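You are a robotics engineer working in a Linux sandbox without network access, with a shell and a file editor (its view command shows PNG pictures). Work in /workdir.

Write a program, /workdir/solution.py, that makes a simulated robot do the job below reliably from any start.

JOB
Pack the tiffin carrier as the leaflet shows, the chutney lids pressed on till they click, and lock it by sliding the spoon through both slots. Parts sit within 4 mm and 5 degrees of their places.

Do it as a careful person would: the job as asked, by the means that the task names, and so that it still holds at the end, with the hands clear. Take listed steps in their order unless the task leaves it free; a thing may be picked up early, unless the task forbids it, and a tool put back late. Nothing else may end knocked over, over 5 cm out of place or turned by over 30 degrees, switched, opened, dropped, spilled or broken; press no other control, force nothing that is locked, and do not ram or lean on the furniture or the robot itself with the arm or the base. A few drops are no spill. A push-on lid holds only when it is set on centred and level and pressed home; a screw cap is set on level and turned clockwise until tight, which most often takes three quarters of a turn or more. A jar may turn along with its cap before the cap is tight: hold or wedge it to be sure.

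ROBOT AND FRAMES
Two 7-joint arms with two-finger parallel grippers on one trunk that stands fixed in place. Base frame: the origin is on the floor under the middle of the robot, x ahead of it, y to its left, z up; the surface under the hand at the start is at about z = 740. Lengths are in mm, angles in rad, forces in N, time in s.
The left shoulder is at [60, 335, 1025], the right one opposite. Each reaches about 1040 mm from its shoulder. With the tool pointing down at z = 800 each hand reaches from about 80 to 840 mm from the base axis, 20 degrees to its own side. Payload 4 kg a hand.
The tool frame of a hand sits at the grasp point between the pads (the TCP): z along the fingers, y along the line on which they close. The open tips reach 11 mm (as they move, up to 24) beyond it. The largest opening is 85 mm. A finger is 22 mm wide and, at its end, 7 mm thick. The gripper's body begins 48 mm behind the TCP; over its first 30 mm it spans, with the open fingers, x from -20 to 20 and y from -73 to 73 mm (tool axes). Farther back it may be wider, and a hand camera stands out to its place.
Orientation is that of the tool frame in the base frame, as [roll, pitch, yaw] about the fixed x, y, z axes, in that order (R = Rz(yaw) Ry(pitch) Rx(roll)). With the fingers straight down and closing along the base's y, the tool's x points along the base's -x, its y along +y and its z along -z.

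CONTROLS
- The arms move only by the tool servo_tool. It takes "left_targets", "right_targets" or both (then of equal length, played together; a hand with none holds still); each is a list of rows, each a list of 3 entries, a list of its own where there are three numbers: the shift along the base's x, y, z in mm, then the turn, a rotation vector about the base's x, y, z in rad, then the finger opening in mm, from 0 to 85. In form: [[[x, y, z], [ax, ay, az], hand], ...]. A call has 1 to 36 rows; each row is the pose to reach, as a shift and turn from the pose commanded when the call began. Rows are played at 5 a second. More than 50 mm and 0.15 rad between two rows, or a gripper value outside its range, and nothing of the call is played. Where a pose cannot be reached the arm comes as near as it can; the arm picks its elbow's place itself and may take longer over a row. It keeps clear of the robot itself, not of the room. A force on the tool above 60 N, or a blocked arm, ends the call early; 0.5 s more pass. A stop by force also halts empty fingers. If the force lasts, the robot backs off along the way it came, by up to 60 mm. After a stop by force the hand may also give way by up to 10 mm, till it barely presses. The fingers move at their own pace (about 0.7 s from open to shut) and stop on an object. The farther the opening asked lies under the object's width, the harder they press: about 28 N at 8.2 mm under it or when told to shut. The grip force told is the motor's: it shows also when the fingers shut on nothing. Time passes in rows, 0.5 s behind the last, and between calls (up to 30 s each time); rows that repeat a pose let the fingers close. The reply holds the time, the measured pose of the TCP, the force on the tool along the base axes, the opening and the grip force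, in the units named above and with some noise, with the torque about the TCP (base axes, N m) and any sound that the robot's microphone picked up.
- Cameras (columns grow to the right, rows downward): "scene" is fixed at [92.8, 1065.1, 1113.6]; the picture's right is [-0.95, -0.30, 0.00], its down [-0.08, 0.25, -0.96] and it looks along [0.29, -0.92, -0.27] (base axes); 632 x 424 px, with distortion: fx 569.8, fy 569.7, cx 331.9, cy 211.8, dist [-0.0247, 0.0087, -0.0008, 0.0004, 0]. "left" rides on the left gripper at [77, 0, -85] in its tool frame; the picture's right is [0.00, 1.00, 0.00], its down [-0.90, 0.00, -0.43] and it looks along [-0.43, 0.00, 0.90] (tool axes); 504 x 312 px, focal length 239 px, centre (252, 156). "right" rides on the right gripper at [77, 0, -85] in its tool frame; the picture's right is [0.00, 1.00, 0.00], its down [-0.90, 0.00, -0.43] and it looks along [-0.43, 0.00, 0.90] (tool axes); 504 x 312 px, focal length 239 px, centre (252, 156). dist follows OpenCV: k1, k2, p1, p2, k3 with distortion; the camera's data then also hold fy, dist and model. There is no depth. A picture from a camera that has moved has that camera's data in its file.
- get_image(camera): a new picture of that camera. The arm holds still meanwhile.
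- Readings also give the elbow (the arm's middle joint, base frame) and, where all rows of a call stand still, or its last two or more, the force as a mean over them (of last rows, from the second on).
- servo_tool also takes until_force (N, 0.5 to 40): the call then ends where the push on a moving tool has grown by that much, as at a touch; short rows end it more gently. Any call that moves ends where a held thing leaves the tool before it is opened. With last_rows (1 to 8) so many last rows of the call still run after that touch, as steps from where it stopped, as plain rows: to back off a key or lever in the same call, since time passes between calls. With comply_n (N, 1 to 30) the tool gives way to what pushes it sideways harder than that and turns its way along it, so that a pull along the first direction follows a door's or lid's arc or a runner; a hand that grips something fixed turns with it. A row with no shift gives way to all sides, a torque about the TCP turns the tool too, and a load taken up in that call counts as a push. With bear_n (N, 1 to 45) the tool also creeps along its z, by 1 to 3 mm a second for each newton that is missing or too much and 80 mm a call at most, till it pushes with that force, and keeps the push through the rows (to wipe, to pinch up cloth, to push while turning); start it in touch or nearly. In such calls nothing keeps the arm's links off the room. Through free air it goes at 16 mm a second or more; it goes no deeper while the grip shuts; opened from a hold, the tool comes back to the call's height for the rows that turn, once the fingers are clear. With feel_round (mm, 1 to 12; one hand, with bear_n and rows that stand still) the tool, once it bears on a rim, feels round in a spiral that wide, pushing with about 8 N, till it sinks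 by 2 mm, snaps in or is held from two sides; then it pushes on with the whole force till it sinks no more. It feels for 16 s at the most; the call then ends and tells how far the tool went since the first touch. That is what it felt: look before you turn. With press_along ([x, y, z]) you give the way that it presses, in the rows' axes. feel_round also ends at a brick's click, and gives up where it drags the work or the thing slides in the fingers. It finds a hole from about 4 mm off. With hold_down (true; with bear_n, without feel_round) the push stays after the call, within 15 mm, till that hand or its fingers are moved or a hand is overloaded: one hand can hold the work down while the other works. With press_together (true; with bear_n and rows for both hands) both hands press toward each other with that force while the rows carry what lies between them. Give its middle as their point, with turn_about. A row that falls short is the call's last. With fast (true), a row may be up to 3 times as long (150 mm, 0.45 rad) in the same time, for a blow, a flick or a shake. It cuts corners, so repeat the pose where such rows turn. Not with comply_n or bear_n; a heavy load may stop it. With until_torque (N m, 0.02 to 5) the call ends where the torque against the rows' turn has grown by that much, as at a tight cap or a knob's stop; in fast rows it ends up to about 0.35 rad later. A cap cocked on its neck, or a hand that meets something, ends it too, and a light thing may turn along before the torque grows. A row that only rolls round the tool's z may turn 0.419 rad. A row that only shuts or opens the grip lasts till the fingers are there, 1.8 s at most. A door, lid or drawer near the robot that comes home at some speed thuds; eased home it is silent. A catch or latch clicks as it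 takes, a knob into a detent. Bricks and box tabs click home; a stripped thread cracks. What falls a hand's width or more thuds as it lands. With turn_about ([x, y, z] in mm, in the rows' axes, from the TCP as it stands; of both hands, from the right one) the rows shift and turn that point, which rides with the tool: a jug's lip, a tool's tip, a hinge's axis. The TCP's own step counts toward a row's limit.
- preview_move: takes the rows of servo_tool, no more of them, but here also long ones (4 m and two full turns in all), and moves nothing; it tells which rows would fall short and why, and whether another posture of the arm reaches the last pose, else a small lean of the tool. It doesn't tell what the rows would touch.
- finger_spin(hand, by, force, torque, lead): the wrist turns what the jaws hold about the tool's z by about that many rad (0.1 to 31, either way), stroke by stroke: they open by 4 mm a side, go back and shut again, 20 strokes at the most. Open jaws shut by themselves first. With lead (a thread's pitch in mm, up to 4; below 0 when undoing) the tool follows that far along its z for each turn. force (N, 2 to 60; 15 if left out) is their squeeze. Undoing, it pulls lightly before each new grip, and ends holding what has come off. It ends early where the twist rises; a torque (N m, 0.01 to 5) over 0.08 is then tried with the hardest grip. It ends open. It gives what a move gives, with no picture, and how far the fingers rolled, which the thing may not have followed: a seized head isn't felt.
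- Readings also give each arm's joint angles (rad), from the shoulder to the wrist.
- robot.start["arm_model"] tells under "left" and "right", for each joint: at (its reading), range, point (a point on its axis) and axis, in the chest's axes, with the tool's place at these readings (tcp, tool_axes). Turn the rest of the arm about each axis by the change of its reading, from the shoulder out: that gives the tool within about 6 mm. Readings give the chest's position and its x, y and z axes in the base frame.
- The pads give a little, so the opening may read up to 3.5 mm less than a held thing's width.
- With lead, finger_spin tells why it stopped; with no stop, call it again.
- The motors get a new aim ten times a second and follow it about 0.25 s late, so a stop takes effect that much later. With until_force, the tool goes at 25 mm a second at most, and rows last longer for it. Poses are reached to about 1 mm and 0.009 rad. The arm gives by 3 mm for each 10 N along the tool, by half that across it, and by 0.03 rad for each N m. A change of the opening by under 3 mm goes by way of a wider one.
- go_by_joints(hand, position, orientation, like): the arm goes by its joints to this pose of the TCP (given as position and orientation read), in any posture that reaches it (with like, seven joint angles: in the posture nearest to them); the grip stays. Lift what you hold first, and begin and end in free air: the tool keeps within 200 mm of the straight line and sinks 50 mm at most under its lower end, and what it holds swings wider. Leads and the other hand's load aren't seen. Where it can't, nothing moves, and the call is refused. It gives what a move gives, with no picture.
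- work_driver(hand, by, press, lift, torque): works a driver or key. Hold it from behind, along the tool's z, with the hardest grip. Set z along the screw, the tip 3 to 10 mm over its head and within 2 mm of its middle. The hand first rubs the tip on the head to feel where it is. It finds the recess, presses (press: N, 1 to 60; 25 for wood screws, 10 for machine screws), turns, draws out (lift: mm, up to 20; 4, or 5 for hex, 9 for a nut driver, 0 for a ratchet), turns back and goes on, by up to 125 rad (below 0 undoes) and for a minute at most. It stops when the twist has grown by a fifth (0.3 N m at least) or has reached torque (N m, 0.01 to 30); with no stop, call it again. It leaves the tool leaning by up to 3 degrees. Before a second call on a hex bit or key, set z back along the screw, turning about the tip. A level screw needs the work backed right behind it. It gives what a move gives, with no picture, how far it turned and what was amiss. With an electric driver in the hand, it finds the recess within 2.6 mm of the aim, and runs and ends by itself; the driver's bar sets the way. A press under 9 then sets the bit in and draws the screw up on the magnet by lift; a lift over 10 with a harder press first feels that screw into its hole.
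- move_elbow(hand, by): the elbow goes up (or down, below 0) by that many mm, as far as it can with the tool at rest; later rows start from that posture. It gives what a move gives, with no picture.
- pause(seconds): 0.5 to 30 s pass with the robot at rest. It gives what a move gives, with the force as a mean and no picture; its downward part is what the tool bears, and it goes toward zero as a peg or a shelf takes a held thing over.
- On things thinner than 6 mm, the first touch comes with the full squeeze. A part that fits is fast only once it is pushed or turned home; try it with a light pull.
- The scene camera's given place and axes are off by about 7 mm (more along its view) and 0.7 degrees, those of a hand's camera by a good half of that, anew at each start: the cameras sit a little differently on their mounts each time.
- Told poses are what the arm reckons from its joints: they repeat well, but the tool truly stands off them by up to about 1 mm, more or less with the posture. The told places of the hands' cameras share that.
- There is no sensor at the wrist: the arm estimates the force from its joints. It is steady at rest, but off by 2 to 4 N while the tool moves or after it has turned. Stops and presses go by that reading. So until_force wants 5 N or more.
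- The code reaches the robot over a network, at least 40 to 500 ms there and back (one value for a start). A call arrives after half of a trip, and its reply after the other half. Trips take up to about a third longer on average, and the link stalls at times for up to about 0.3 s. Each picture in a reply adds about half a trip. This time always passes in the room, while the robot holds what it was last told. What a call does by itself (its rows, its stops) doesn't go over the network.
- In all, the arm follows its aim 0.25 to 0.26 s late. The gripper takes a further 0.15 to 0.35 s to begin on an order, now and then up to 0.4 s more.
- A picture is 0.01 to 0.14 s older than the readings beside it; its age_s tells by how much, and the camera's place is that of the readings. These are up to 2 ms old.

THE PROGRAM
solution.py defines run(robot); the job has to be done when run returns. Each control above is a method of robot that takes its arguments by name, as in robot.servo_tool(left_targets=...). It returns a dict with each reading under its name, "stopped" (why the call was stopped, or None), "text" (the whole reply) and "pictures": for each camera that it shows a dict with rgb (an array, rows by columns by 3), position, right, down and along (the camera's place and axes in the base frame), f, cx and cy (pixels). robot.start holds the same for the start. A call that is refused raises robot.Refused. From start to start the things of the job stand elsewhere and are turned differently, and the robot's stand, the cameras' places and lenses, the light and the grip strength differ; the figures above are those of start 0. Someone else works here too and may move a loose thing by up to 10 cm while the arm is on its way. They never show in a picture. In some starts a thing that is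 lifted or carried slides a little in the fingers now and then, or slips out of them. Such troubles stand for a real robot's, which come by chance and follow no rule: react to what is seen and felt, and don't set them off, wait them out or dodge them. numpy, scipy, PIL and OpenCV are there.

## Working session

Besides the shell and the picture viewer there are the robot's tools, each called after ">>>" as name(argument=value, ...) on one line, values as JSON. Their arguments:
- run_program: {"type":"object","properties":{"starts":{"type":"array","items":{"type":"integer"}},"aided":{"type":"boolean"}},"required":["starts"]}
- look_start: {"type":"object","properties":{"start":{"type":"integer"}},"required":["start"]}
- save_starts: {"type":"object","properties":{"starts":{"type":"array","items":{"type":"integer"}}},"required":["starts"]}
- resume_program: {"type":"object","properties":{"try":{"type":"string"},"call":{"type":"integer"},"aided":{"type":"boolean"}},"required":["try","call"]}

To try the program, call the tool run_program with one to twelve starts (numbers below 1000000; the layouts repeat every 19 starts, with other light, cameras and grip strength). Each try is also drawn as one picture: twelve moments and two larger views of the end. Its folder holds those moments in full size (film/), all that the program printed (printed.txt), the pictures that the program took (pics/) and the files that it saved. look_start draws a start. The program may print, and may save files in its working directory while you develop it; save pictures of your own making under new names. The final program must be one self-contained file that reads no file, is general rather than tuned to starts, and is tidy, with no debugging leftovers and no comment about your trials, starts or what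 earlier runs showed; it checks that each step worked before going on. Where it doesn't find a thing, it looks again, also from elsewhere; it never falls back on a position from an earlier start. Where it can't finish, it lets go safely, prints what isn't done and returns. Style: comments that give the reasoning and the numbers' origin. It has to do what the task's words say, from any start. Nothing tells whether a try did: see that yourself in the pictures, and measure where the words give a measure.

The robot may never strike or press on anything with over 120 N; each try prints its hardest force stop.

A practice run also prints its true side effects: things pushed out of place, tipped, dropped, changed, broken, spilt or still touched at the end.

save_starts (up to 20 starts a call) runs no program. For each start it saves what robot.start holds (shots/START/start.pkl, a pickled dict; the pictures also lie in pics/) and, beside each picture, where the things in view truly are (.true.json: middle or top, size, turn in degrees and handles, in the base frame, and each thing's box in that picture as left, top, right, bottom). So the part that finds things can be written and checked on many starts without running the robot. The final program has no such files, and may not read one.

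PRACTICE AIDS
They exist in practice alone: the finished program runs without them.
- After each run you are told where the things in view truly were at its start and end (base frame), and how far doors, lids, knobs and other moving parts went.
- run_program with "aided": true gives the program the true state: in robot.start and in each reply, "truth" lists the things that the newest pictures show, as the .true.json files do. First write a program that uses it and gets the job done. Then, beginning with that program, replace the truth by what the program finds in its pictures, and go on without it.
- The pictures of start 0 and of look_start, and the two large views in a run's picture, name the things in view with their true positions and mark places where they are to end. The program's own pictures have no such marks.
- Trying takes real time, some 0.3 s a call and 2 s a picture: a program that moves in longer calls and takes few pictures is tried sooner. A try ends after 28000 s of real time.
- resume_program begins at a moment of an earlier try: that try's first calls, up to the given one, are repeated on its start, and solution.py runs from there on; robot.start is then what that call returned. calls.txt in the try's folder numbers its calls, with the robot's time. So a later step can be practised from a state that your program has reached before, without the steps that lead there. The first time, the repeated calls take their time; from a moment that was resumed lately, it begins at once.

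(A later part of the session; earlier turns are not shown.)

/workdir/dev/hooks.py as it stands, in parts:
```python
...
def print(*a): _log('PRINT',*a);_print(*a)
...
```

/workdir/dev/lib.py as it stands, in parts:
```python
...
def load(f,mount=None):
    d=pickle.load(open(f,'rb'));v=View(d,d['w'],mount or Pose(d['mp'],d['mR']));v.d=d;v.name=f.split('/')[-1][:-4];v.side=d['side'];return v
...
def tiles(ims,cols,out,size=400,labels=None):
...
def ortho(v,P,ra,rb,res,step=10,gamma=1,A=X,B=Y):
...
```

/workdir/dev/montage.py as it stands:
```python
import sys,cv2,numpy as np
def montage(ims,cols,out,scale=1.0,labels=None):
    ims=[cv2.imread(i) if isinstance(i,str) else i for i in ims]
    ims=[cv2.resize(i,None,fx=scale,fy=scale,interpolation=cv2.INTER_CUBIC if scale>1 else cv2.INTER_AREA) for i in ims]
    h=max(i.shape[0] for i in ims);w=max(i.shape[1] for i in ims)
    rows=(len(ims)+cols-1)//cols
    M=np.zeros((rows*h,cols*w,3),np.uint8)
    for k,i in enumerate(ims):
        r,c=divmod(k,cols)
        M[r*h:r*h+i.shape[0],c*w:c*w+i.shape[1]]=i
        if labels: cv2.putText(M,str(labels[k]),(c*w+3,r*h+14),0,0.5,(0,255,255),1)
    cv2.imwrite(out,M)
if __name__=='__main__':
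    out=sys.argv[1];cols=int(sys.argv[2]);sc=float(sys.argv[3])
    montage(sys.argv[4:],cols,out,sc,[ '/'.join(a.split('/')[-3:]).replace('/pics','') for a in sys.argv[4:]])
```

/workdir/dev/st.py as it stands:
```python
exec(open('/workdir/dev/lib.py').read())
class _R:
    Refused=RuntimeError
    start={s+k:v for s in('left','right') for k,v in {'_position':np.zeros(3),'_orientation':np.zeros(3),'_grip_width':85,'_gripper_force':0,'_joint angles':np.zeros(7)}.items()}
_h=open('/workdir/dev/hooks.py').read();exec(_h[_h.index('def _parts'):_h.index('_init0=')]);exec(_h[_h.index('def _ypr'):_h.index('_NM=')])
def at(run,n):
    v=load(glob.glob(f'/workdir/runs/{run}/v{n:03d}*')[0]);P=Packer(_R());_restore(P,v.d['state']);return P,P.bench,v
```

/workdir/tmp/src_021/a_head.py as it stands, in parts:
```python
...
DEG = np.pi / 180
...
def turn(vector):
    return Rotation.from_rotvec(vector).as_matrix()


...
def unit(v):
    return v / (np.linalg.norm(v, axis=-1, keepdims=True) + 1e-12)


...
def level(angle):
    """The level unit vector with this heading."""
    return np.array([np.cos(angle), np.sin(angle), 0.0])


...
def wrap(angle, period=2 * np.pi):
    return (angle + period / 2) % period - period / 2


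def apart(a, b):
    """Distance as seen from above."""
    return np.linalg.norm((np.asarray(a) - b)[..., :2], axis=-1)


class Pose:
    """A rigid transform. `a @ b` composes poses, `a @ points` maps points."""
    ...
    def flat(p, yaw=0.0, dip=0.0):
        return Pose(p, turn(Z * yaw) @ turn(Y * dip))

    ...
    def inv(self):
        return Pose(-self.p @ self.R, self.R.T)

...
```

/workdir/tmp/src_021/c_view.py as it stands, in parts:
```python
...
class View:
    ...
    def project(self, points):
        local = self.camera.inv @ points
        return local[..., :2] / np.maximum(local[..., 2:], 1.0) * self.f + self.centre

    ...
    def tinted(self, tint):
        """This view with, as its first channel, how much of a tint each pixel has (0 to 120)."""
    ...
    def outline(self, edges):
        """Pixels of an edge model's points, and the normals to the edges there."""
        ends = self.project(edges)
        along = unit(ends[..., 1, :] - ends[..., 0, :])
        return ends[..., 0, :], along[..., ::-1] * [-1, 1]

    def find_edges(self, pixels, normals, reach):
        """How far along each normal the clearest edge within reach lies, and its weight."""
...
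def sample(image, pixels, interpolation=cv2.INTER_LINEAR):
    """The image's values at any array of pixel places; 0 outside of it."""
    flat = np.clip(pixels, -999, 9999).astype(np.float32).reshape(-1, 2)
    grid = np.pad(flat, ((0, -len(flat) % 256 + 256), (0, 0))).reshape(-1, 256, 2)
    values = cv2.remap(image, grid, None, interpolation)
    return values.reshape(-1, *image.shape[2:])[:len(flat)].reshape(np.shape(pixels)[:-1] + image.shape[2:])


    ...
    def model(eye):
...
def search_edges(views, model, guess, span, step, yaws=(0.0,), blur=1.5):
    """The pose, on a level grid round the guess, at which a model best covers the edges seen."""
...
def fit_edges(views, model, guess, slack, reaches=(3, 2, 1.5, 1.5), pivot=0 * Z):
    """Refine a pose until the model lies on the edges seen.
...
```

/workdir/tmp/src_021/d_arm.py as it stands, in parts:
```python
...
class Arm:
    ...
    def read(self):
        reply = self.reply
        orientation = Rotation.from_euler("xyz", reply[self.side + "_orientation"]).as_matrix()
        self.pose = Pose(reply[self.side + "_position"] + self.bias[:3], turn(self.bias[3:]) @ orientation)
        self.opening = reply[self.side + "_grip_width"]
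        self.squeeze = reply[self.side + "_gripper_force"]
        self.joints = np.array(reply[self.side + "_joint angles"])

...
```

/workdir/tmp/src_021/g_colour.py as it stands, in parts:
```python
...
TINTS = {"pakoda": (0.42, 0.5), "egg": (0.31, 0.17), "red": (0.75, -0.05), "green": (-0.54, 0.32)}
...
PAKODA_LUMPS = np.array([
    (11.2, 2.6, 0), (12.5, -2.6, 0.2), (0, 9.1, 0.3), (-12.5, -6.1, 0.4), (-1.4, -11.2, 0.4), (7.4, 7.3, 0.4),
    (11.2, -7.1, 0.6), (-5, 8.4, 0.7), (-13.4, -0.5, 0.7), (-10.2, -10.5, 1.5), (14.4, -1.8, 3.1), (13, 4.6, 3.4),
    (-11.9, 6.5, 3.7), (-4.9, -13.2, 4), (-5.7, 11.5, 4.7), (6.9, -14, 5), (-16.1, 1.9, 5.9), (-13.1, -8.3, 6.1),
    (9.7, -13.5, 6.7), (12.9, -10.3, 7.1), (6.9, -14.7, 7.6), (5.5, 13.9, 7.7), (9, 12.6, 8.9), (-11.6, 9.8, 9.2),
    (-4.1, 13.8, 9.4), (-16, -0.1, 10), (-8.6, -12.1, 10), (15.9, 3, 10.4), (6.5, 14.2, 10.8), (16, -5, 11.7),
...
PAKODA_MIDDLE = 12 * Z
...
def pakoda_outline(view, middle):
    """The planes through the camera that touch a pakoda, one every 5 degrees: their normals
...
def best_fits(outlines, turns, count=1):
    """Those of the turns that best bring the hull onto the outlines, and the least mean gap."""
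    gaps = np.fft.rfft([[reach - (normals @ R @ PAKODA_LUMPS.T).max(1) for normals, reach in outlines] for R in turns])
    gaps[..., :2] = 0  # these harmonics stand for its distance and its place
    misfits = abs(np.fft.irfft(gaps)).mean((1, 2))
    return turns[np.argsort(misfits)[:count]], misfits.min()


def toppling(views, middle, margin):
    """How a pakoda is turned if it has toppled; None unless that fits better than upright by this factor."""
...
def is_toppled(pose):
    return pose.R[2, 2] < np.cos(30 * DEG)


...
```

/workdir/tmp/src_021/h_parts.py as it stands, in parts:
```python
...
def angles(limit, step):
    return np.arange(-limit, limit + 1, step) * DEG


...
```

```bash
cd /workdir; cat > dev/t73.py <<'E'
import glob,re,numpy as np,collections
# true slide = cumulative moved - err
for name in ('pakoda','egg','pot','tin','tiffin lid'):
    out=[];n=0
    for f in sorted(glob.glob('runs/0[012]*/log.txt')):
        cum=0;prev=0
        for l in open(f):
            if 'hover__look' in l: cum=0;prev=0
            m=re.search(r'held (.*?) (\S+) moved \[(.*?)\] err \[(.*?)\].*ttilt (\d+)',l)
            if m and m[1].endswith(name):
                mv=np.array(m[3].split(),float);e=np.array(m[4].split(),float);n+=1;cum+=mv[2];true=cum-e[2]
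                if abs(true-prev)>3.2 and np.hypot(*e[:2])<15: out.append(f"{f.split('/')[1][1:].replace('_start','_')}:{l.split()[1]}:true{true:.0f}:est{cum:.0f}:t{m[5]}")
                prev=true
    print(name,n,len(out)); print(' '.join(out[-24:]))
E
python dev/t73.py; sed -n 1,208p src/c_view.py
```

```text
pakoda 585 5
10_0:c247:true-3:est-0:t1 12_45:c337:true-218:est0:t0 12_45:c396:true-217:est0:t0 21_3:c116:true-4:est0:t6 21_76:c117:true-5:est-39:t4
egg 148 2
11_8:c233:true-4:est0:t28 11_8:c305:true-1:est0:t1
pot 125 3
10_2:c204:true-4:est-0:t1 10_2:c287:true-0:est-0:t0 15_52:c510:true-5:est-6:t2
tin 773 10
11_0:c108:true-6:est-8:t1 13_47:c74:true-4:est-2:t0 15_57:c467:true-4:est-5:t1 15_57:c665:true-6:est-7:t1 16_57:c74:true-7:est-8:t1 19_8:c112:true4:est2:t9 21_4:c847:true8:est-7:t25 21_9:c633:true-3:est-3:t0 21_9:c828:true-3:est-4:t1 21_93:c775:true-4:est-5:t1
tiffin lid 138 0

# ---------------------------------------------------------------- pictures

# The hand camera's nominal mount (right, down, along in tool axes).
CAMERA_TILT = 25.5 * DEG
MOUNT = Pose([77, 0, -85], turn(-CAMERA_TILT * Y) @ turn(90 * DEG * Z))


class View:
    """One hand camera picture, with the hand's pose and opening."""

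    def __init__(self, picture, opening, mount):
        self.rgb = np.asarray(picture["rgb"], np.float32)
        self.f = picture["f"]
        # The stated centre counts from the pixel's corner, arrays from its middle.
        self.centre = np.array([picture["cx"], picture["cy"]]) - 0.5
        axes = np.transpose([picture["right"], picture["down"], picture["along"]])
        self.tool = Pose(picture["position"], turn(turn_vector(axes))) @ MOUNT.inv
        self.opening = opening
        self.edge_maps, self.tints = {}, {}
        self.remount(mount)

    def remount(self, mount):
        self.camera = self.tool @ mount
        self.clear = np.ones(self.rgb.shape[:2], np.uint8)
        for low, high in finger_boxes(self.opening):
            self.clear &= 1 - self.covered(self.tool @ list(itertools.product(*zip(low, high))))

    def covered(self, points):
        """A mask of the pixels that a convex thing covers."""
        hull = cv2.convexHull(np.clip(self.project(points), -9999, 9999).round().astype(np.int32))
        return cv2.polylines(cv2.fillConvexPoly(np.zeros_like(self.clear), hull, 1), [hull], True, 1, 3)

    def only(self, clear):
        twin = copy.copy(self)
        twin.clear, twin.edge_maps, twin.tints = self.clear & clear, {}, {}
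        return twin

    def past(self, points):
        """This view without the pixels that a held thing covers."""
        return self.only(1 - self.covered(points))

    def through(self, points):
        """What this view shows through an opening."""
        return self.only(self.covered(points))

    def project(self, points):
        local = self.camera.inv @ points
        return local[..., :2] / np.maximum(local[..., 2:], 1.0) * self.f + self.centre

    def rays(self, pixels):
        slopes = (np.asarray(pixels, float) - self.centre) / self.f
        return np.concatenate([slopes, np.ones_like(slopes[..., :1])], -1) @ self.camera.R.T

    def on_plane(self, pixels, point, normal=Z):
        rays = self.rays(pixels)
        return self.camera.p + rays * ((point - self.camera.p) @ normal / (rays @ normal))[..., None]

    def sees(self, points):
        return sample(self.clear, self.project(points), cv2.INTER_NEAREST) > 0

    def chroma(self):
        """Log ratios red/green and green/blue, less those of the greyish background."""
        ratios = -np.diff(np.log(cv2.GaussianBlur(self.rgb, (0, 0), 0.6) + 8), axis=2)
        cast = np.median(ratios[(abs(ratios).max(2) < 0.25) & (self.clear > 0)], axis=0)
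        return ratios - np.clip(cast, -0.08, 0.08)

    def tinted(self, tint):
        """This view with, as its first channel, how much of a tint each pixel has (0 to 120)."""
        if tint not in self.tints:
            share = self.chroma @ [1, 1j] / complex(*tint)
            amount = np.clip(share.real, 0, 1) * np.clip((38 - abs(np.angle(share, deg=True))) / 12, 0, 1)
            amount *= self.rgb.max(2) > 30
            near = cv2.blur(cv2.dilate(amount, np.ones((7, 7))), (3, 3))
            twin = self.tints[tint] = copy.copy(self)
            twin.rgb = np.dstack([120 * amount, 0.25 * self.rgb * near[..., None]]).astype(np.float32)
            twin.edge_maps = {}
        return self.tints[tint]

    def edge_map(self, blur):
        """Edge direction as (cos, sin) of its doubled angle, so that dark-to-light and
        light-to-dark count alike: polished steel shows either. Strong edges saturate."""
        if blur not in self.edge_maps:
            smooth = cv2.GaussianBlur(self.rgb, (0, 0), 0.7)
            gx, gy = (cv2.Sobel(smooth, -1, *order, scale=1 / 8) for order in ((1, 0), (0, 1)))
            power = (gx * gx + gy * gy).mean(2) + 5.0 ** 2
            field = np.dstack([(gx * gx - gy * gy).mean(2), (2 * gx * gy).mean(2)]) / power[..., None]
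            self.edge_maps[blur] = cv2.GaussianBlur(field * self.clear[..., None], (0, 0), blur)
        return self.edge_maps[blur]

    def outline(self, edges):
        """Pixels of an edge model's points, and the normals to the edges there."""
        ends = self.project(edges)
        along = unit(ends[..., 1, :] - ends[..., 0, :])
        return ends[..., 0, :], along[..., ::-1] * [-1, 1]

    def find_edges(self, pixels, normals, reach):
        """How far along each normal the clearest edge within reach lies, and its weight."""
        steps = np.arange(-reach - 1, reach + 1.01, 0.25)
        line = pixels[:, None] + normals[:, None] * steps[:, None]
        side = normals[:, None, ::-1] * [-1, 1]
        profile = sum(sample(self.rgb, line + side * k, cv2.INTER_CUBIC) for k in (-1, 0, 1)) / 3
        contrast = np.linalg.norm(profile[:, 4:] - profile[:, :-4], axis=2)
        steps = steps[2:-2]
        before, here, after = contrast[:, :-2], contrast[:, 1:-1], contrast[:, 2:]
        peaks = here * (here >= before) * (here > after)
        best = (np.sqrt(peaks) * np.exp(-0.5 * (steps[1:-1] / reach) ** 2)).argmax(1)
        before, here, after, peak = (a[np.arange(len(best)), best] for a in (before, here, after, peaks))
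        gap = steps[1:-1][best] + 0.125 * np.clip((after - before) / (2 * here - before - after + 1e-6), -1, 1)
        visible = sample(self.clear, line[:, [0, -1]], cv2.INTER_NEAREST).all(1)
        return gap, visible * peak ** 2 / (peak ** 2 + 12.0 ** 2)


def sample(image, pixels, interpolation=cv2.INTER_LINEAR):
    """The image's values at any array of pixel places; 0 outside of it."""
    flat = np.clip(pixels, -999, 9999).astype(np.float32).reshape(-1, 2)
    grid = np.pad(flat, ((0, -len(flat) % 256 + 256), (0, 0))).reshape(-1, 256, 2)
    values = cv2.remap(image, grid, None, interpolation)
    return values.reshape(-1, *image.shape[2:])[:len(flat)].reshape(np.shape(pixels)[:-1] + image.shape[2:])


# An edge model is an array (n, 2, 3): points on a thing's edges, each with a
# second point 1 mm farther along that edge.

def line(a, b, spacing=2.0):
    a, b = np.array(a, float), np.array(b, float)
    count = max(2, round(np.linalg.norm(b - a) / spacing))
    points = a + (b - a) * ((np.arange(count) + 0.5) / count)[:, None]
    return np.stack([points, points + unit(b - a)], 1)


def ring(radius, z, spacing=3.0):
    angles = np.linspace(0, 2 * np.pi, max(6, round(2 * np.pi * radius / spacing)), endpoint=False)
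    out = np.stack([np.cos(angles), np.sin(angles), 0 * angles], 1)
    return np.stack([out * radius, out * radius + np.cross(Z, out)], 1) + Z * z


def silhouette(points):
    """The edge model of a convex thing, given points all over its surface."""
    def model(eye):
        axes = np.linalg.svd((points.mean(0) - eye)[None])[2]
        local = (points - eye) @ axes.T
        flat = (local[:, 1:] / local[:, :1] * np.linalg.norm(eye)).astype(np.float32)
        loop = cv2.convexHull(flat, returnPoints=False).ravel()
        loop = np.r_[loop, loop[0]]
        way = np.r_[0, np.linalg.norm(np.diff(flat[loop], axis=0), axis=1).cumsum()]
        at = np.linspace(0, way[-1], 64, endpoint=False)[:, None] + [0, 1]
        return np.dstack([np.interp(at % way[-1], way, column) for column in points[loop].T])
    return model


def mirrored(edges, *axes):
    edges = np.concatenate(edges)
    for axis in axes:
        edges = np.concatenate([edges, edges * (1 - 2 * axis)])
    return edges


def search_edges(views, model, guess, span, step, yaws=(0.0,), blur=1.5):
    """The pose, on a level grid round the guess, at which a model best covers the edges seen."""
    ticks = np.arange(-span, span + 0.01, step)
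    shifts = np.array([[x, y, 0] for x in ticks for y in ticks])
    best = (-np.inf, guess)
    for yaw in yaws:
        pose = Pose(guess.p, turn(Z * yaw) @ guess.R)
        score = 0
        for view in views:
            edges = pose @ model(pose.inv @ view.camera.p)
            nx, ny = view.outline(edges)[1].T
            seen = sample(view.edge_map(blur), view.project(edges[:, 0] + shifts[:, None]))
            score = score + (seen[..., 0] * (nx * nx - ny * ny) + seen[..., 1] * 2 * nx * ny).mean(1)
        if score.max() > best[0]:
            best = (score.max(), pose + shifts[score.argmax()])
    return best[1], best[0] / len(views)


def fit_edges(views, model, guess, slack, reaches=(3, 2, 1.5, 1.5), pivot=0 * Z):
    """Refine a pose until the model lies on the edges seen.

    `model(eye)` gives the edges that show from a camera place in the thing's own axes.
    `slack` tells how far the guess may be off along and about those axes.
    """
    def pose_for(state):
        return guess.nudged(state * slack, pivot)

    state = np.zeros(6)
    for reach in reaches:
        pose = pose_for(state)
        found = []
        for view in views:
            edges = model(pose.inv @ view.camera.p)
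            pixels, normals = view.outline(pose @ edges)
            moved = [view.project(pose_for(state + 0.01 * e) @ edges[:, 0]) for e in np.eye(6)]
            slopes = ((np.array(moved) - pixels) * normals).sum(2).T / 0.01
            found.append((slopes, *view.find_edges(pixels, normals, reach)))
        slopes, gaps, weights = (np.concatenate(column) for column in zip(*found))
        change = np.zeros(6)
        for scale in np.geomspace(reach, reach / 3, 5):  # Cauchy weights drop stray edges
            trust = weights / (1 + ((gaps - slopes @ change) / scale) ** 2)
            change = np.linalg.solve((slopes.T * trust) @ slopes + np.eye(6), (slopes.T * trust) @ gaps - state)
        state += change
    return pose_for(state)


def score_of(sighting):
    return sighting[1]
```

```bash
cd /workdir; cat > dev/t74.py <<'E'
import glob,re,os
for f in sorted(glob.glob('runs/0[12]*/log.txt')):
    L=open(f).read().split('\n');out=[]
    for k,l in enumerate(L):
        if 'PRINT the pakoda slipped' in l:
            j=max(i for i in range(k) if 'hover__look' in L[i]);n=sum('check_load' in x for x in L[j:k])
            dt=int(l.split('s')[0])-int(L[j].split('s')[0])
            b=[x for x in L[:k] if ' REL ' in x];a=[x for x in L[k:] if ' REL ' in x]
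            s=''
            if a and b and a[0].count('(')>b[-1].count('('): s=' IN '+' '.join(re.findall(r'\((.*?)\|',a[0])[-2:])
            g=[x for x in L[j:k] if ' grip ' in x]
            out.append(f'[{dt}s {n} {g[-1].split()[6] if g else ""}{s}]')
    if out: print(f.split('/')[1],*out)
E
python dev/t74.py; ls runs | cut -d_ -f1 | uniq -c | tr '\n' ' '; cat dev/lib.py | head -60
```

```text
      1 002       1 003       1 004       1 005       4 006       8 007       4 008       1 009       9 010       9 011       8 012       9 013      12 014      12 015       8 016       5 017      12 018      12 019       4 020      12 021 import glob,pickle,sys,time,os
DBG={};PADW=3
for _f in sorted(glob.glob('/workdir/src/[a-y]_*.py')): exec(compile(open(_f).read(),_f,'exec'))
np.set_printoptions(precision=2,suppress=True,linewidth=200)
sys.path.insert(0,'/workdir/dev')
from montage import montage
def load(f,mount=None):
    d=pickle.load(open(f,'rb'));v=View(d,d['w'],mount or Pose(d['mp'],d['mR']));v.d=d;v.name=f.split('/')[-1][:-4];v.side=d['side'];return v
def loadall(pat): return [load(f) for f in sorted(glob.glob(pat))]
def overlay(v,sets,scale=3,box=None,gamma=1):
    im=cv2.resize(v.rgb[...,::-1],None,fx=scale,fy=scale,interpolation=cv2.INTER_CUBIC).clip(0,255)
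    im=(255*(im/255)**gamma).astype(np.uint8).copy()
    cols=[(0,0,255),(0,255,0),(255,0,255),(0,255,255),(255,255,0),(255,0,0)]
    allp=[]
    for k,P in enumerate(sets):
        P=np.asarray(P,float)
        if P.ndim==3: P=P[:,0]
        uv=v.project(P) if P.shape[-1]==3 else P
        allp.append(uv.reshape(-1,2))
        for u in uv.reshape(-1,2):
            if abs(u).max()<3000: cv2.circle(im,tuple((((u+.5)*scale-.5)*16).astype(int).tolist()),12,cols[k%6],-1,cv2.LINE_AA,4)
    if isinstance(box,str):
        a=np.concatenate(allp);lo=np.clip(a.min(0)-15,0,[490,300]);hi=np.clip(a.max(0)+15,lo+10,[504,312]);box=[*lo,*hi]
    if box is not None: b=(np.array(box)*scale).astype(int);im=im[b[1]:b[3],b[0]:b[2]]
    return im
def tiles(ims,cols,out,size=400,labels=None):
    o=[]
    w,h=(size,size) if np.isscalar(size) else size
    for k,im in enumerate(ims):
        s=min(w/im.shape[1],h/im.shape[0]);r=cv2.resize(im,None,fx=s,fy=s,interpolation=cv2.INTER_AREA if s<1 else cv2.INTER_CUBIC)[:h,:w]
        t=np.zeros((h,w,3),np.uint8);t[:r.shape[0],:r.shape[1]]=r
        if labels: cv2.putText(t,str(labels[k]),(2,12),0,.42,(0,255,255))
        o.append(t)
    while len(o)%cols:o.append(o[0]*0)
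    cv2.imwrite(out,np.vstack([np.hstack(o[i:i+cols]) for i in range(0,len(o),cols)]))

def survey(s):
    C=pickle.load(open('/workdir/dev/cal7.pkl','rb'))
    return [load(f,Pose(*C[s,f.split('/')[-1][5]])) for f in sorted(glob.glob(f'/workdir/runs/007_start{s}/v*.pkl'))]
def truth(s):
    T=[]
    for v in survey(s)[::-1]:
        for t in v.d['truth']:
            if not any(u['name']==t['name'] and apart(np.array(u['centre']),t['centre'])<15 for u in T): T.append(t)
    return T
def ortho(v,P,ra,rb,res,step=10,gamma=1,A=X,B=Y):
    a,b=np.meshgrid(np.arange(ra[0],ra[1]+1e-6,res),np.arange(rb[0],rb[1]+1e-6,res))
    im=sample(v.rgb,v.project(P@(a[...,None]*A+b[...,None]*B)),cv2.INTER_CUBIC)[...,::-1].clip(0,255)
    im=(255*(im/255)**gamma).astype(np.uint8).copy()
    if not step: return im
    ov=im.copy()
    xs=np.arange(np.ceil(ra[0]/step)*step,ra[1],step);ys=np.arange(np.ceil(rb[0]/step)*step,rb[1],step)
    for x in xs: u=int(round((x-ra[0])/res));cv2.line(ov,(u,0),(u,9999),(0,255,255),1)
    for y in ys: u=int(round((y-rb[0])/res));cv2.line(ov,(0,u),(9999,u),(0,255,255),1)
    im=cv2.addWeighted(im,.75,ov,.25,0)
    for x in xs: cv2.putText(im,'%g'%x,(int((x-ra[0])/res)+1,10),0,.33,(0,0,255))
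    for y in ys: cv2.putText(im,'%g'%y,(0,int((y-rb[0])/res)-1),0,.33,(0,0,255))
    return im
def old(n,h='r',r=3):
    d=pickle.load(open(f'/workdir/runs/00{r}_start0/{n}.pkl','rb'));C=pickle.load(open('/workdir/dev/cal7.pkl','rb'))Traceback (most recent call last):
  File "/workdir/dev/t74.py", line 6, in <module>
    j=max(i for i in range(k) if 'hover__look' in L[i]);n=sum('check_load' in x for x in L[j:k])
ValueError: max() iterable argument is empty
```

```bash
cd /workdir; sed -i "s#runs/0\[12\]\*/log.txt#runs/0[12]*/log.txt#; s/j=max(i for i in range(k) if 'hover__look' in L\[i\])/j=max([0]+[i for i in range(k) if 'hover__look' in L[i] or 'take__look' in L[i]])/" dev/t74.py; python dev/t74.py
```

```text
010_start3 [8s 0 5.6] [6s 0 6.0] [6s 0 7.8] [24s 2 18.8]
012_start38 [7s 0 9.1] [7s 0 7.0]
012_start42 [7s 0 12.8]
012_start44 [12s 0 11.8] [10s 0 14.9] [11s 0 12.5]
013_start42 [10s 0 11.2] [10s 0 9.1]
013_start44 [28s 2 9.4 IN -0.1,2.1 0d t0] [10s 0 11.1]
014_start16 [15s 0 9.9] [15s 0 8.8]
014_start17 [15s 0 9.8]
014_start8 [14s 0 5.2]
015_start66 [8s 0 8.4] [13s 0 5.7 IN 1.4,-0.1 -0d t0 9.5,-3.3 -30d t120]
015_start67 [28s 2 10.0 IN 0.7,-0.7 1d t0 3.7,-2.0 4d t0]
016_start61 [13s 0 9.8]
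017_start17 [12s 0 11.1] [28s 2 9.1 IN -0.8,1.1 3d t0 0.7,-3.1 5d t0]
018_start71 [7s 0 9.4]
018_start72 [7s 0 9.4]
018_start74 [10s 0 4.7]
018_start75 [8s 0 11.0]
018_start76 [7s 0 14.3]
018_start78 [22s 2 7.5]
018_start79 [29s 2 8.0]
019_start0 [20s 1 7.2 IN -0.4,-0.5 -2d t0 -0.9,-1.7 -2d t0]
019_start3 [7s 0 4.9]
019_start4 [7s 0 8.5]
019_start5 [6s 0 19.8]
019_start7 [6s 0 36.7]
019_start9 [12s 0 6.4]
021_start3 [11s 0 9.1]
021_start4 [12s 0 9.5] [7s 0 9.3] [11s 0 8.5] [7s 0 7.5]
021_start5 [12s 0 10.4] [9s 0 7.9] [8s 0 16.2]
021_start7 [13s 0 8.1 IN 0.4,-0.8 1d t0 -5.7,-2.7 8d t108]
021_start71 [9s 0 10.0]
021_start89 [8s 0 8.5] [21s 1 9.7 IN 0.0,0.2 -0d t0 -14.1,-3.5 -10d t69]
021_start9 [13s 0 13.7]
021_start93 [8s 0 9.4]
```

```bash
cd /workdir; cat > dev/t75.py <<'E'
import glob,re,collections,numpy as np
C=collections.defaultdict(lambda:[0,0]);G=[];per=collections.defaultdict(list)
for f in sorted(glob.glob('runs/01[2-9]*/log.txt')+glob.glob('runs/02*/log.txt')):
    cur=None
    for l in open(f):
        m=re.search(r'PLAN (.*?) (left|right) (\w+) \S+ \[(.*?)\] goal \[.*?\] \[(.*?)\]',l)
        if m: cur=dict(n=m[1],ypr=np.array(m[4].split(),float),p=np.array(m[5].split(),float),slip=0,f=f,on=0)
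        if 'RIGHT tilt' in l: cur=None
        m=re.search(r'grip \S+ -> (\S+) (\S+)',l)
        if m and cur and float(m[2])>2 and 'done' not in cur:
            if not cur['on']: cur['on']=1;G.append(cur);cur['t']=int(l.split('s')[0])
            cur['w'],cur['F']=float(m[1]),float(m[2])
        if cur and cur['on'] and ('look_from' in l or 'overview' in l): cur['done']=1
        if 'PRINT' in l and 'slipped' in l and cur and 'done' not in cur: cur['slip']=1;per[f.split('/')[1]].append(cur['n']+'@%d'%(int(l.split('s')[0])-cur['t']))
for g in G: k=g['n'].split()[-1]+('*' if 'tiffin' in g['n'] else '');C[k][0]+=1;C[k][1]+=g['slip']
print(dict(C))
print({k:v for k,v in per.items() if any('pak' not in x for x in v)})
P=[g for g in G if g['n']=='pakoda']
for nm,key,bins in (('F',lambda g:g['F'],[0,6,8,10,12,16,25,60]),('w',lambda g:g['w'],[0,25,26,27,27.5,28,29,40]),('pitch',lambda g:g['ypr'][1]*np.cos(np.radians(g['ypr'][0])),[-50,-25,-18,-10,-3,3,10,50])):
    v=np.array([key(g) for g in P]);s=np.array([g['slip'] for g in P])
    print(nm,[f"{a}..{b}: {s[(v>=a)&(v<b)].sum()}/{((v>=a)&(v<b)).sum()}" for a,b in zip(bins,bins[1:])])
E
python dev/t75.py
```

```text
{'tin': [107, 7], 'pakoda': [300, 29], 'egg': [54, 1], 'pot': [48, 2], 'lid': [49, 0], 'lid*': [24, 1], 'spoon': [23, 0]}
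{'016_start61': ['red tin@280'], '018_start70': ['red tin@3'], '018_start73': ['egg@3'], '018_start76': ['pakoda@3', 'tiffin lid@3'], '019_start4': ['red tin@2', 'pakoda@2'], '019_start8': ['red tin@7'], '021_start3': ['pakoda@6', 'yellow tin@2'], '021_start4': ['pakoda@6', 'pakoda@2', 'pakoda@6', 'pakoda@2', 'yellow tin@7'], '021_start76': ['yellow tin@2'], '021_start89': ['pakoda@2', 'pakoda@16', 'green pot@3', 'green pot@3']}
F ['0..6: 2/22', '6..8: 5/57', '8..10: 13/66', '10..12: 4/45', '12..16: 2/53', '16..25: 2/28', '25..60: 1/29']
w ['0..25: 0/52', '25..26: 3/9', '26..27: 11/58', '27..27.5: 4/36', '27.5..28: 2/36', '28..29: 8/78', '29..40: 1/31']
pitch ['-50..-25: 0/2', '-25..-18: 5/57', '-18..-10: 0/5', '-10..-3: 1/9', '-3..3: 7/104', '3..10: 0/8', '10..50: 16/115']
```

```bash
cd /workdir; cat > dev/t76.py <<'E'
exec(open('/workdir/dev/st.py').read())
import re
rows=[]
for s in (3,4,5,7,9,76,71,88,89,91,92,93):
    fs=sorted(glob.glob(f'runs/021_start{s}/v*.pkl'));L=open(f'runs/021_start{s}/log.txt').read().split('\n')
    ms=[k for k,l in enumerate(L) if 'MEASURED' in l and l.count('[')==6]
    for k in ms[:1]+(ms[2:9:3] if s in(7,89,4) else []):
        names=[re.search(r'look v(\d+)',l)[1] for l in L[:k] if ' look v' in l][-4:]
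        V=[at(f'021_start{s}',int(n)) for n in names];P,B,_=V[-1];V=[v[2] for v in V]
        out=[]
        for p in B.pakodas:
            t=min([t for t in V[-1].d['truth'] if 'pakoda' in t['name']],key=lambda t:apart(p.pose.p,t['centre']))
            mid=p.pose@PAKODA_MIDDLE;O=[pakoda_outline(v,mid) for v in V]
            (R,),up=best_fits(O,turn(angles(180,1)[:,None]*Z));t0=time.time()
            T=toppling(V,mid,1.0)
            tm=best_fits(O,T[None])[1] if T is not None else 0
            out.append(f"t{t['tilt']}:{up:.2f},{wrap(Pose(R=R).yaw/DEG-t['yaw'],360):.0f}"+(f"/{tm:.2f}@{np.degrees(np.arccos(T[2,2])):.0f}" if tm else ''))
        print(s,names[0],*out,flush=True)
E
time python dev/t76.py
```

```text
3 067 t0:0.22,-1 t0:0.39,2/0.30@66 t0:0.36,1 t0:0.42,-130/0.23@60 t0:0.30,-1 t0:0.33,-3
4 109 t0:0.38,-144/0.27@55 t0:0.51,-131/0.28@59 t0:0.45,-1/0.34@37 t0:0.36,5/0.25@50 t0:0.33,1 t0:0.22,2
5 092 t0:0.37,-3 t0:0.44,-136/0.25@45 t0:0.41,-133/0.24@45 t0:0.34,-135/0.28@48 t0:0.50,-128/0.28@47 t0:0.35,-130/0.25@63
7 060 t0:0.44,-130/0.32@53 t0:0.38,-2/0.29@70 t0:0.50,-144/0.28@45 t0:0.35,-136/0.30@43 t108:0.75,-159/0.42@96 t0:0.41,-136
7 073 t0:0.46,-124/0.27@54 t0:0.40,-2/0.30@63 t0:0.48,-134 t0:0.31,-134/0.28@142 t108:0.56,-160/0.40@85 t0:0.40,2/0.30@43
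7 088 t0:0.44,-125/0.24@54 t0:0.38,-3/0.31@65 t0:0.47,-137/0.27@50 t0:0.33,-136/0.28@62 t108:0.59,-160/0.39@86 t0:0.39,-133
9 076 t0:0.33,2 t0:0.37,6/0.28@58 t0:0.47,5 t0:0.20,-1 t0:0.23,0 t0:0.23,0
76 056 t0:0.66,-136/0.43@55 t0:0.53,147/0.32@51 t0:0.38,-124/0.28@58 t0:0.57,-132/0.32@136 t0:0.45,-128/0.30@46 t0:0.43,-124/0.32@65
71 076 t53:0.57,167/0.35@52 t0:0.40,-5 t0:0.35,-127/0.25@142 t0:0.60,121/0.33@47 t0:0.59,132/0.29@58 t0:0.54,-121/0.30@49
88 056 t0:0.47,-6/0.29@51 t0:0.50,-132/0.28@55 t0:0.49,-130/0.25@51 t0:0.38,-122/0.23@56 t0:0.37,-138/0.24@42 t0:0.46,-119/0.24@51
89 068 t0:0.40,-139 t0:0.52,-132/0.30@59 t0:0.37,5/0.27@62 t0:0.47,5/0.32@50 t0:0.20,1 t69:0.40,170/0.18@70
89 078 t0:0.40,-141/0.32@159 t0:0.54,-131/0.32@54 t0:0.37,6/0.28@61 t0:0.48,-150/0.30@61 t0:0.19,1 t87:0.46,-161/0.20@86
89 093 t0:0.39,-1/0.35@36 t0:0.51,-131/0.31@61 t0:0.34,6/0.27@56 t0:0.47,5/0.33@51 t0:0.19,1 t96:0.58,-145/0.23@97
89 108 t0:0.45,-140/0.34@38 t0:0.53,-132/0.31@62 t0:0.36,6/0.25@55 t0:0.52,7/0.31@60 t0:0.22,0 t107:0.75,-136/0.30@104
91 062 t0:0.40,-133/0.21@52 t0:0.48,-136/0.33@51 t0:0.36,1/0.33@42 t0:0.52,-137/0.29@40 t0:0.30,0 t0:0.46,-130/0.26@53
92 062 t0:0.64,-10/0.40@34 t0:0.41,-124/0.29@61 t0:0.36,-152/0.30@65 t0:0.42,-135/0.24@41 t0:0.43,-131/0.23@53 t0:0.36,-3
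93 076 t0:0.52,-132/0.26@58 t0:0.55,129/0.30@56 t0:0.46,-126/0.28@49 t0:0.46,-140/0.23@49 t0:0.41,-133/0.30@133 t0:0.48,-3/0.32@57
real	2m2.688s
user	2m1.222s
sys	0m1.330s
```

```bash
cd /workdir; cat > dev/t77.py <<'E'
exec(open('/workdir/dev/st.py').read())
ims=[]
for s,n in ((7,61),(89,69),(4,110),(71,77),(76,57),(88,57)):
    P,B,v=at(f'021_start{s}',n)
    ims.append(ortho(v,B.top.pose+18*Z,(-72,72),(-72,72),.3,step=0,gamma=.7))
tiles(ims,3,'tmp/a.png',480,[7,89,4,71,76,88])
E
python dev/t77.py
```

```text
(no output)
```

View /workdir/tmp/a.png

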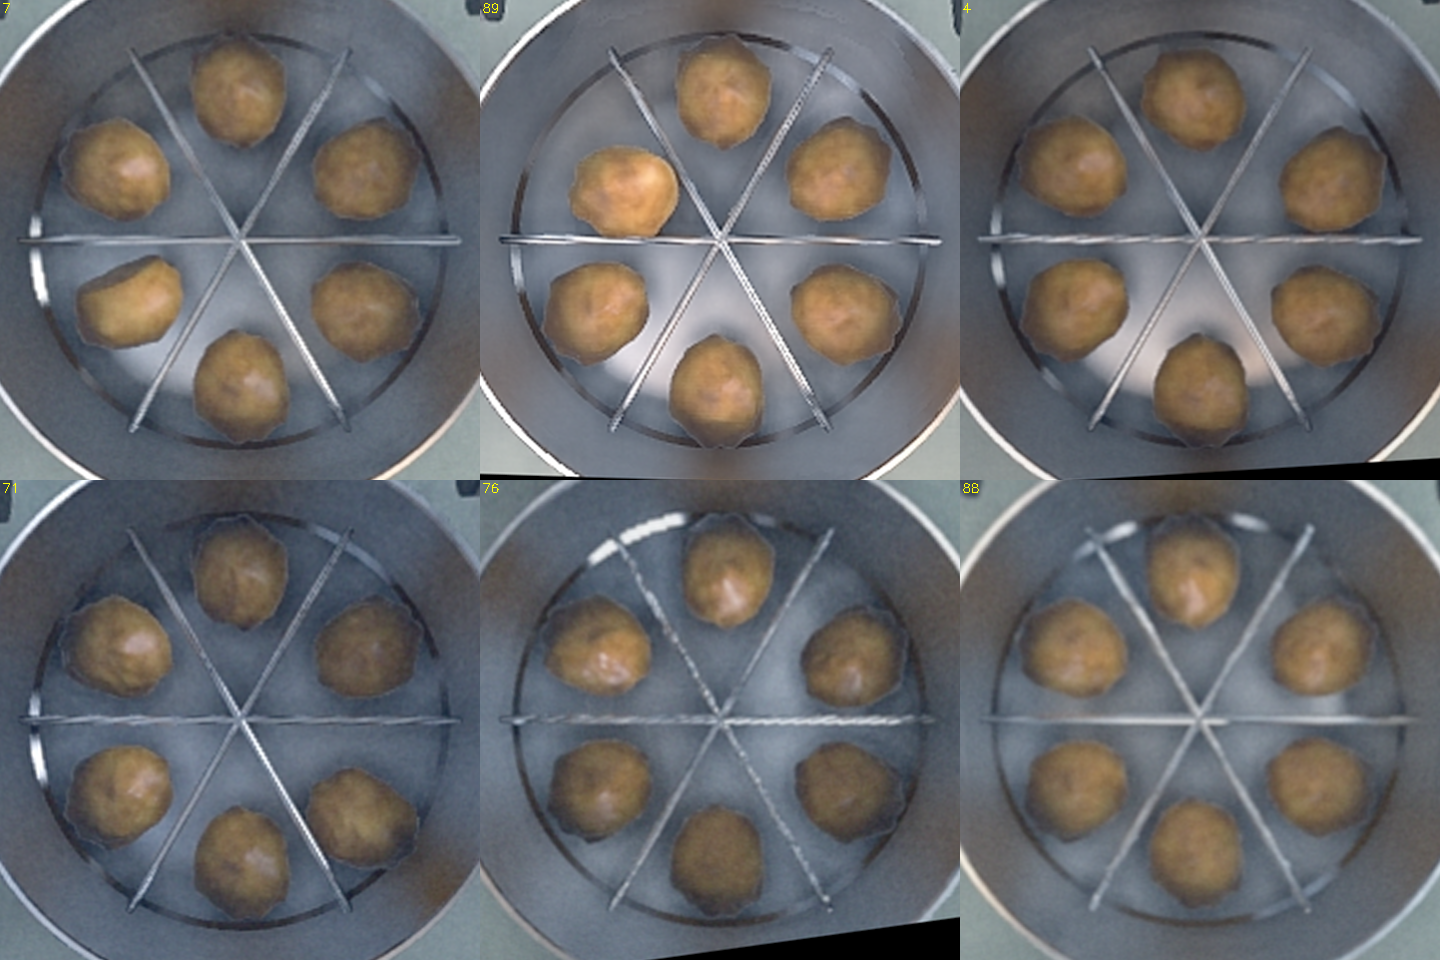

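```bash
cd /workdir; cat > dev/t78.py <<'E'
exec(open('/workdir/dev/st.py').read())
import re
def cases(run='021'):
    for d in sorted(glob.glob(f'runs/{run}_start*')):
        L=open(d+'/log.txt').read().split('\n');s=int(d.split('start')[1])
        ms=[k for k,l in enumerate(L) if 'MEASURED' in l and l.count('[')==6]
        for k in sorted(set(ms[:1]+ms[-1:]+(ms[2:9:3] if s in(7,89,4) else []))):
            names=[re.search(r'look v(\d+)',l)[1] for l in L[:k] if ' look v' in l][-4:]
            P,B,_=at(d[5:],int(names[-1]));V=[load(glob.glob(f'{d}/v{n}*')[0]) for n in names]
            yield s,names[0],P,B,V
def fitq(v,model,pose):
    px,n=v.outline(pose@model(pose.inv@v.camera.p));g,w=v.find_edges(px,n,2.5)
    return (np.minimum(abs(g),1.5)*w).sum()/w.sum()
if __name__=='__main__':
  for s,n,P,B,V in cases():
    out=[]
    for p in B.pakodas:
        t=min([t for t in V[-1].d['truth'] if 'pakoda' in t['name']],key=lambda t:apart(p.pose.p,t['centre']))
        q=[];
        for v in V:
            pose=fit_edges([v],p.model,p.pose,[2,2,3,.001,.001,.3],(1.5,1.5,1,1));q.append((fitq(v,p.model,pose),search_edges([v],p.model,pose,0,1,blur=.5)[1],pose.p[2]-p.pose.p[2]))
        q=np.mean(q,0);bad=t['tilt']>10 or abs(wrap(p.pose.yaw/DEG-t['yaw'],360))>20
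        out.append(f"{'**' if bad else ''}{q[0]:.2f},{q[1]:.2f},{q[2]:.0f}")
    print(s,n,*out,flush=True)
E
time python dev/t78.py
```

```text
3 067 0.33,0.66,3 0.40,0.62,2 0.34,0.67,2 0.43,0.56,2 0.38,0.61,2 0.35,0.71,4
3 081 0.29,0.64,3 0.35,0.60,2 0.38,0.61,2 0.48,0.53,2 0.35,0.62,2 0.37,0.70,4
4 109 0.39,0.62,3 0.42,0.58,2 0.41,0.49,2 0.45,0.56,1 0.44,0.60,2 **0.78,0.37,0
4 115 0.39,0.60,2 0.41,0.61,3 0.40,0.56,3 0.47,0.61,2 0.43,0.66,3 **0.78,0.43,1
5 092 0.32,0.58,2 0.47,0.44,1 0.37,0.46,1 0.41,0.55,1 0.41,0.41,0 0.41,0.49,2
5 105 0.37,0.53,1 0.46,0.39,1 0.35,0.44,0 0.45,0.49,1 0.39,0.43,1 0.39,0.49,1
7 060 0.40,0.50,2 0.39,0.57,2 0.49,0.41,1 0.38,0.52,2 **0.74,0.44,0 0.44,0.46,1
7 073 0.43,0.45,1 0.39,0.57,2 0.45,0.44,1 0.39,0.52,2 **0.69,0.39,1 0.42,0.48,1
7 088 0.44,0.43,2 0.36,0.56,2 0.43,0.43,1 0.37,0.52,3 **0.85,0.29,1 0.38,0.47,2
7 093 0.45,0.45,2 0.41,0.57,2 0.44,0.43,1 0.39,0.52,2 **0.85,0.31,0 0.42,0.45,1
71 076 **0.72,0.34,0 0.41,0.52,2 0.41,0.50,3 0.42,0.40,2 0.37,0.54,2 0.41,0.42,0
71 096 0.43,0.40,0 0.43,0.53,2 0.41,0.51,2 0.46,0.40,1 0.40,0.56,2 0.40,0.42,0
76 056 0.35,0.55,2 0.39,0.56,2 0.50,0.47,1 0.46,0.44,-0 0.43,0.50,0 0.42,0.51,0
76 062 0.41,0.52,1 0.38,0.55,1 0.50,0.48,1 0.38,0.44,1 0.48,0.45,0 0.56,0.43,0
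88 056 0.45,0.43,2 0.36,0.52,1 0.40,0.48,1 0.42,0.43,-0 0.44,0.45,-0 0.47,0.43,2
88 069 0.51,0.42,1 0.36,0.55,0 0.39,0.49,1 0.43,0.40,1 0.45,0.41,-0 0.49,0.43,1
89 068 0.39,0.54,2 0.41,0.61,2 0.46,0.57,2 0.32,0.69,2 0.41,0.66,2 **0.60,0.65,1
89 078 0.39,0.56,2 0.35,0.61,3 0.43,0.57,2 0.32,0.68,2 0.40,0.66,3 **0.64,0.59,0
89 093 0.38,0.54,2 0.39,0.61,2 0.45,0.56,2 0.33,0.68,2 0.39,0.65,2 **0.68,0.40,1
89 108 0.40,0.54,2 0.36,0.61,3 0.43,0.56,2 0.33,0.68,2 0.40,0.65,2 **0.71,0.38,1
9 076 0.50,0.73,3 0.33,0.73,4 0.40,0.66,3 0.43,0.64,2 0.39,0.72,4 0.37,0.62,3
9 091 0.45,0.73,3 0.36,0.73,4 0.43,0.67,3 0.42,0.64,2 0.41,0.72,4 0.34,0.63,4
91 062 0.39,0.49,1 0.47,0.43,0 0.36,0.58,0 0.52,0.55,-0 0.29,0.70,1 0.42,0.41,-1
91 078 0.33,0.45,2 0.42,0.40,1 0.34,0.53,1 0.44,0.54,1 0.36,0.64,1 0.39,0.36,-0
92 062 0.54,0.59,2 0.43,0.58,2 0.51,0.52,1 0.46,0.42,1 0.46,0.47,1 0.41,0.51,2
92 074 0.41,0.57,3 0.40,0.58,3 0.45,0.52,3 0.47,0.44,1 0.45,0.44,1 0.41,0.56,2
93 076 0.38,0.50,3 0.46,0.54,2 0.44,0.40,2 0.34,0.41,1 0.37,0.48,2 0.33,0.60,2
93 103 0.47,0.45,2 0.46,0.48,1 0.39,0.37,1 0.43,0.36,1 0.37,0.47,2 0.34,0.54,1
real	0m21.013s
user	0m20.780s
sys	0m0.289s
```

```bash
cd /workdir; grep -l toppling dev/*.py; cat > dev/t79.py <<'E'
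__name__='x'
exec(open('/workdir/dev/t78.py').read())
D=[]
for s,n,P,B,V in cases():
    for v in V: v.tinted(TINTS['pakoda'])
    for p in B.pakodas:
        t=min([t for t in V[-1].d['truth'] if 'pakoda' in t['name']],key=lambda t:apart(p.pose.p,t['centre']))
        D.append((s,V,p.pose@PAKODA_MIDDLE,t))
def outline2(view,middle,inner=12,sat=0,blur=1.5,pw=.5,b2=(3,8),show=0):
    ray, radii = middle - view.camera.p, np.arange(6, 25, 0.2)
    outward = np.array([level(angle)[:2] for angle in angles(180, 5)[1:]]) @ np.linalg.svd(ray[None])[2][1:]
    pixels = view.project(middle + outward[:, None] * radii[:, None])
    tint = sample(view.tinted(TINTS["pakoda"]).rgb[..., 0], pixels)**pw
    shade = np.sqrt(sample(view.rgb, pixels, cv2.INTER_CUBIC).clip(0) + 8)
    tint=gaussian_filter1d(tint,3,axis=1);pad=np.pad(tint,((0,0),(inner,4)),'edge')
    fading = np.maximum(pad[:,:len(radii)]-2*pad[:,-len(radii):], 0)
    c=np.linalg.norm(gaussian_filter1d(shade, blur, axis=1, order=1)-sat*gaussian_filter1d(shade, 6, axis=1, order=1), axis=2)
    edge = fading * c
    edge /= edge.max(1, keepdims=True) + 1e-9
    edge = np.prod([gaussian_filter(edge, blur, mode=("wrap", "nearest")) for blur in ((0.7, 1), b2)], axis=0)
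    if show: return middle+outward * radii[edge.argmax(1), None]
    reach = (outward * radii[edge.argmax(1), None] @ outward.T).max(0)
    normals = unit(outward - ray * reach[:, None] / (ray @ ray))
    return normals, -normals @ ray
U=turn(angles(180,2)[:,None]*Z)
def ev(f,**k):
    g=[];b=[]
    for s,V,mid,t in D:
        (R,),up=best_fits([f(v,mid,**k) for v in V],U);(b if t['tilt']>10 else g).append((up,wrap(Pose(R=R).yaw/DEG-t['yaw'],360)))
    g=np.array(g);ok=abs(g[:,1])<15
    print(k,'good',np.percentile(g[:,0],[50,90,100]),'wrong',(~ok).sum(),'/',len(g),'sd',g[ok,1].std().round(1),'bad',np.array(b)[:,0],flush=True)
if len(sys.argv)>1:
  ev(pakoda_outline)
  for inner in(8,16,25):
    for sat in(0,1):
        ev(outline2,inner=inner,sat=sat)
  ev(outline2,inner=25,sat=1,pw=.3);ev(outline2,inner=25,sat=1,pw=1);ev(outline2,inner=25,sat=1,b2=(2,3))
E
time python dev/t79.py 1
```

```text
dev/mock.py
dev/t50.py
dev/t76.py
{} good [0.41 0.52 0.66] wrong 97 / 159 sd 3.6 bad [0.75 0.56 0.59 0.55 0.57 0.41 0.46 0.58 0.76]
{'inner': 8, 'sat': 0} good [0.38 0.64 1.64] wrong 52 / 159 sd 2.9 bad [0.7  0.63 0.63 0.63 0.63 0.48 0.38 0.49 0.76]
{'inner': 8, 'sat': 1} good [0.38 0.69 1.75] wrong 39 / 159 sd 2.9 bad [0.71 0.62 0.92 0.61 0.62 0.47 0.39 0.48 0.78]
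{'inner': 16, 'sat': 0} good [0.33 0.5  1.68] wrong 18 / 159 sd 3.4 bad [0.76 0.66 0.66 0.7  0.51 0.5  0.37 0.47 0.66]
{'inner': 16, 'sat': 1} good [0.37 0.58 1.66] wrong 29 / 159 sd 3.6 bad [0.78 0.64 0.69 0.66 0.51 0.51 0.39 0.49 0.74]
{'inner': 25, 'sat': 0} good [0.56 0.78 1.68] wrong 70 / 159 sd 3.5 bad [0.9  0.89 1.01 1.01 0.59 0.65 0.44 0.47 0.77]
{'inner': 25, 'sat': 1} good [0.59 0.82 1.74] wrong 106 / 159 sd 4.7 bad [0.8  0.89 1.02 1.   0.55 0.6  0.51 0.55 0.76]
{'inner': 25, 'sat': 1, 'pw': 0.3} good [0.64 0.86 1.65] wrong 131 / 159 sd 6.6 bad [0.86 1.01 1.06 0.99 0.58 0.72 0.57 0.83 0.73]
{'inner': 25, 'sat': 1, 'pw': 1} good [0.5  0.65 0.95] wrong 60 / 159 sd 3.8 bad [0.79 0.76 0.94 0.81 0.62 0.59 0.4  0.42 0.76]
{'inner': 25, 'sat': 1, 'b2': (2, 3)} good [0.61 0.84 1.71] wrong 108 / 159 sd 5.3 bad [0.84 0.93 1.07 1.01 0.62 0.7  0.44 0.58 0.76]
real	1m1.987s
user	1m1.405s
sys	0m0.752s
```

```bash
cd /workdir; cat > dev/t80.py <<'E'
__name__='x'
exec(open('/workdir/dev/t78.py').read())
def mis(V,p,pose):
    pose=fit_edges(V,p.model,pose,[2,2,2,.001,.001,.1] if not is_toppled(pose) else [2,2,2,.1,.1,.1],(3,2,1.5),PAKODA_MIDDLE)
    return np.mean([fitq(v,p.model,fit_edges([v],p.model,pose,[2,2,2,.001,.001,.001],(1.5,1))) for v in V]),pose
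for s,n,P,B,V in cases():
    out=[]
    for p in B.pakodas:
        t=min([t for t in V[-1].d['truth'] if 'pakoda' in t['name']],key=lambda t:apart(p.pose.p,t['centre']))
        m0,_=mis(V,p,p.pose);bad=t['tilt']>10 or abs(wrap(p.pose.yaw/DEG-t['yaw'],360))>20
        if m0>.48 or bad:
            t0=time.time()
            A=sorted([mis(V,p,Pose.flat(p.pose.p,y)) for y in angles(180,15)[1:]],key=lambda a:a[0]);mid=p.pose@PAKODA_MIDDLE
            R=toppling(V,mid,1.0);m2,q=mis(V,p,Pose(mid-R@PAKODA_MIDDLE,R)) if R is not None else (9,p.pose)
            print(s,n,'**' if bad else '  ',f"t{t['tilt']} now {m0:.2f} upright {A[0][0]:.2f} yawerr {wrap(A[0][1].yaw/DEG-t['yaw'],360):.0f} toppled {m2:.2f} @{np.degrees(np.arccos(q.R[2,2])):.0f}",q@PAKODA_MIDDLE-t['centre'],f'low {(q@PAKODA_LUMPS)[:,2].min()-B.top.pose.p[2]-6:.1f} {time.time()-t0:.0f}s',flush=True)
E
time python dev/t80.py
```

```text
4 109 ** t0 now 0.73 upright 0.31 yawerr 2 toppled 9.00 @0 [ 1.72 -0.28  0.  ] low 0.0 1s
4 115 ** t0 now 0.82 upright 0.35 yawerr 2 toppled 9.00 @0 [0.18 0.48 0.  ] low 0.0 2s
7 060 ** t108 now 0.76 upright 0.62 yawerr 20 toppled 0.70 @94 [-2.96  2.41 -1.1 ] low -3.9 2s
7 073 ** t108 now 0.68 upright 0.62 yawerr 8 toppled 0.58 @89 [-4.07  1.65 -1.28] low -5.5 2s
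7 088 ** t108 now 0.84 upright 0.62 yawerr 7 toppled 0.77 @88 [-6.26  1.05 -0.68] low -5.0 2s
7 093 ** t108 now 0.83 upright 0.59 yawerr 7 toppled 0.75 @88 [-4.97  0.78 -1.13] low -5.4 2s
71 076 ** t53 now 0.71 upright 0.62 yawerr 81 toppled 0.67 @48 [1.57 0.24 0.02] low -1.1 1s
76 062    t0 now 0.49 upright 0.48 yawerr 3 toppled 0.79 @71 [-1.16 -0.01  2.91] low -0.8 2s
76 062    t0 now 0.55 upright 0.53 yawerr 1 toppled 0.73 @47 [1.18 0.48 1.06] low -2.4 2s
88 056    t0 now 0.48 upright 0.49 yawerr 1 toppled 0.72 @46 [-2.76  0.89 -0.79] low -5.1 2s
88 069    t0 now 0.55 upright 0.55 yawerr -5 toppled 0.55 @45 [-3.33  1.65 -0.53] low -3.4 2s
89 068 ** t69 now 0.56 upright 0.53 yawerr 161 toppled 0.42 @65 [ 0.01 -1.64  1.06] low 0.6 1s
89 078 ** t87 now 0.62 upright 0.64 yawerr -172 toppled 0.76 @81 [ 1.96  0.56 -4.07] low -4.7 1s
89 093 ** t96 now 0.68 upright 0.58 yawerr 20 toppled 0.49 @98 [ 0.88 -1.62  2.31] low 2.6 1s
89 108 ** t107 now 0.77 upright 0.57 yawerr 44 toppled 0.94 @98 [-1.55  1.25 -0.75] low -2.1 2s
91 062    t0 now 0.55 upright 0.55 yawerr -1 toppled 0.66 @28 [-2.26 -0.42  0.26] low -2.2 2s
real	0m42.371s
user	0m41.937s
sys	0m0.612s
```

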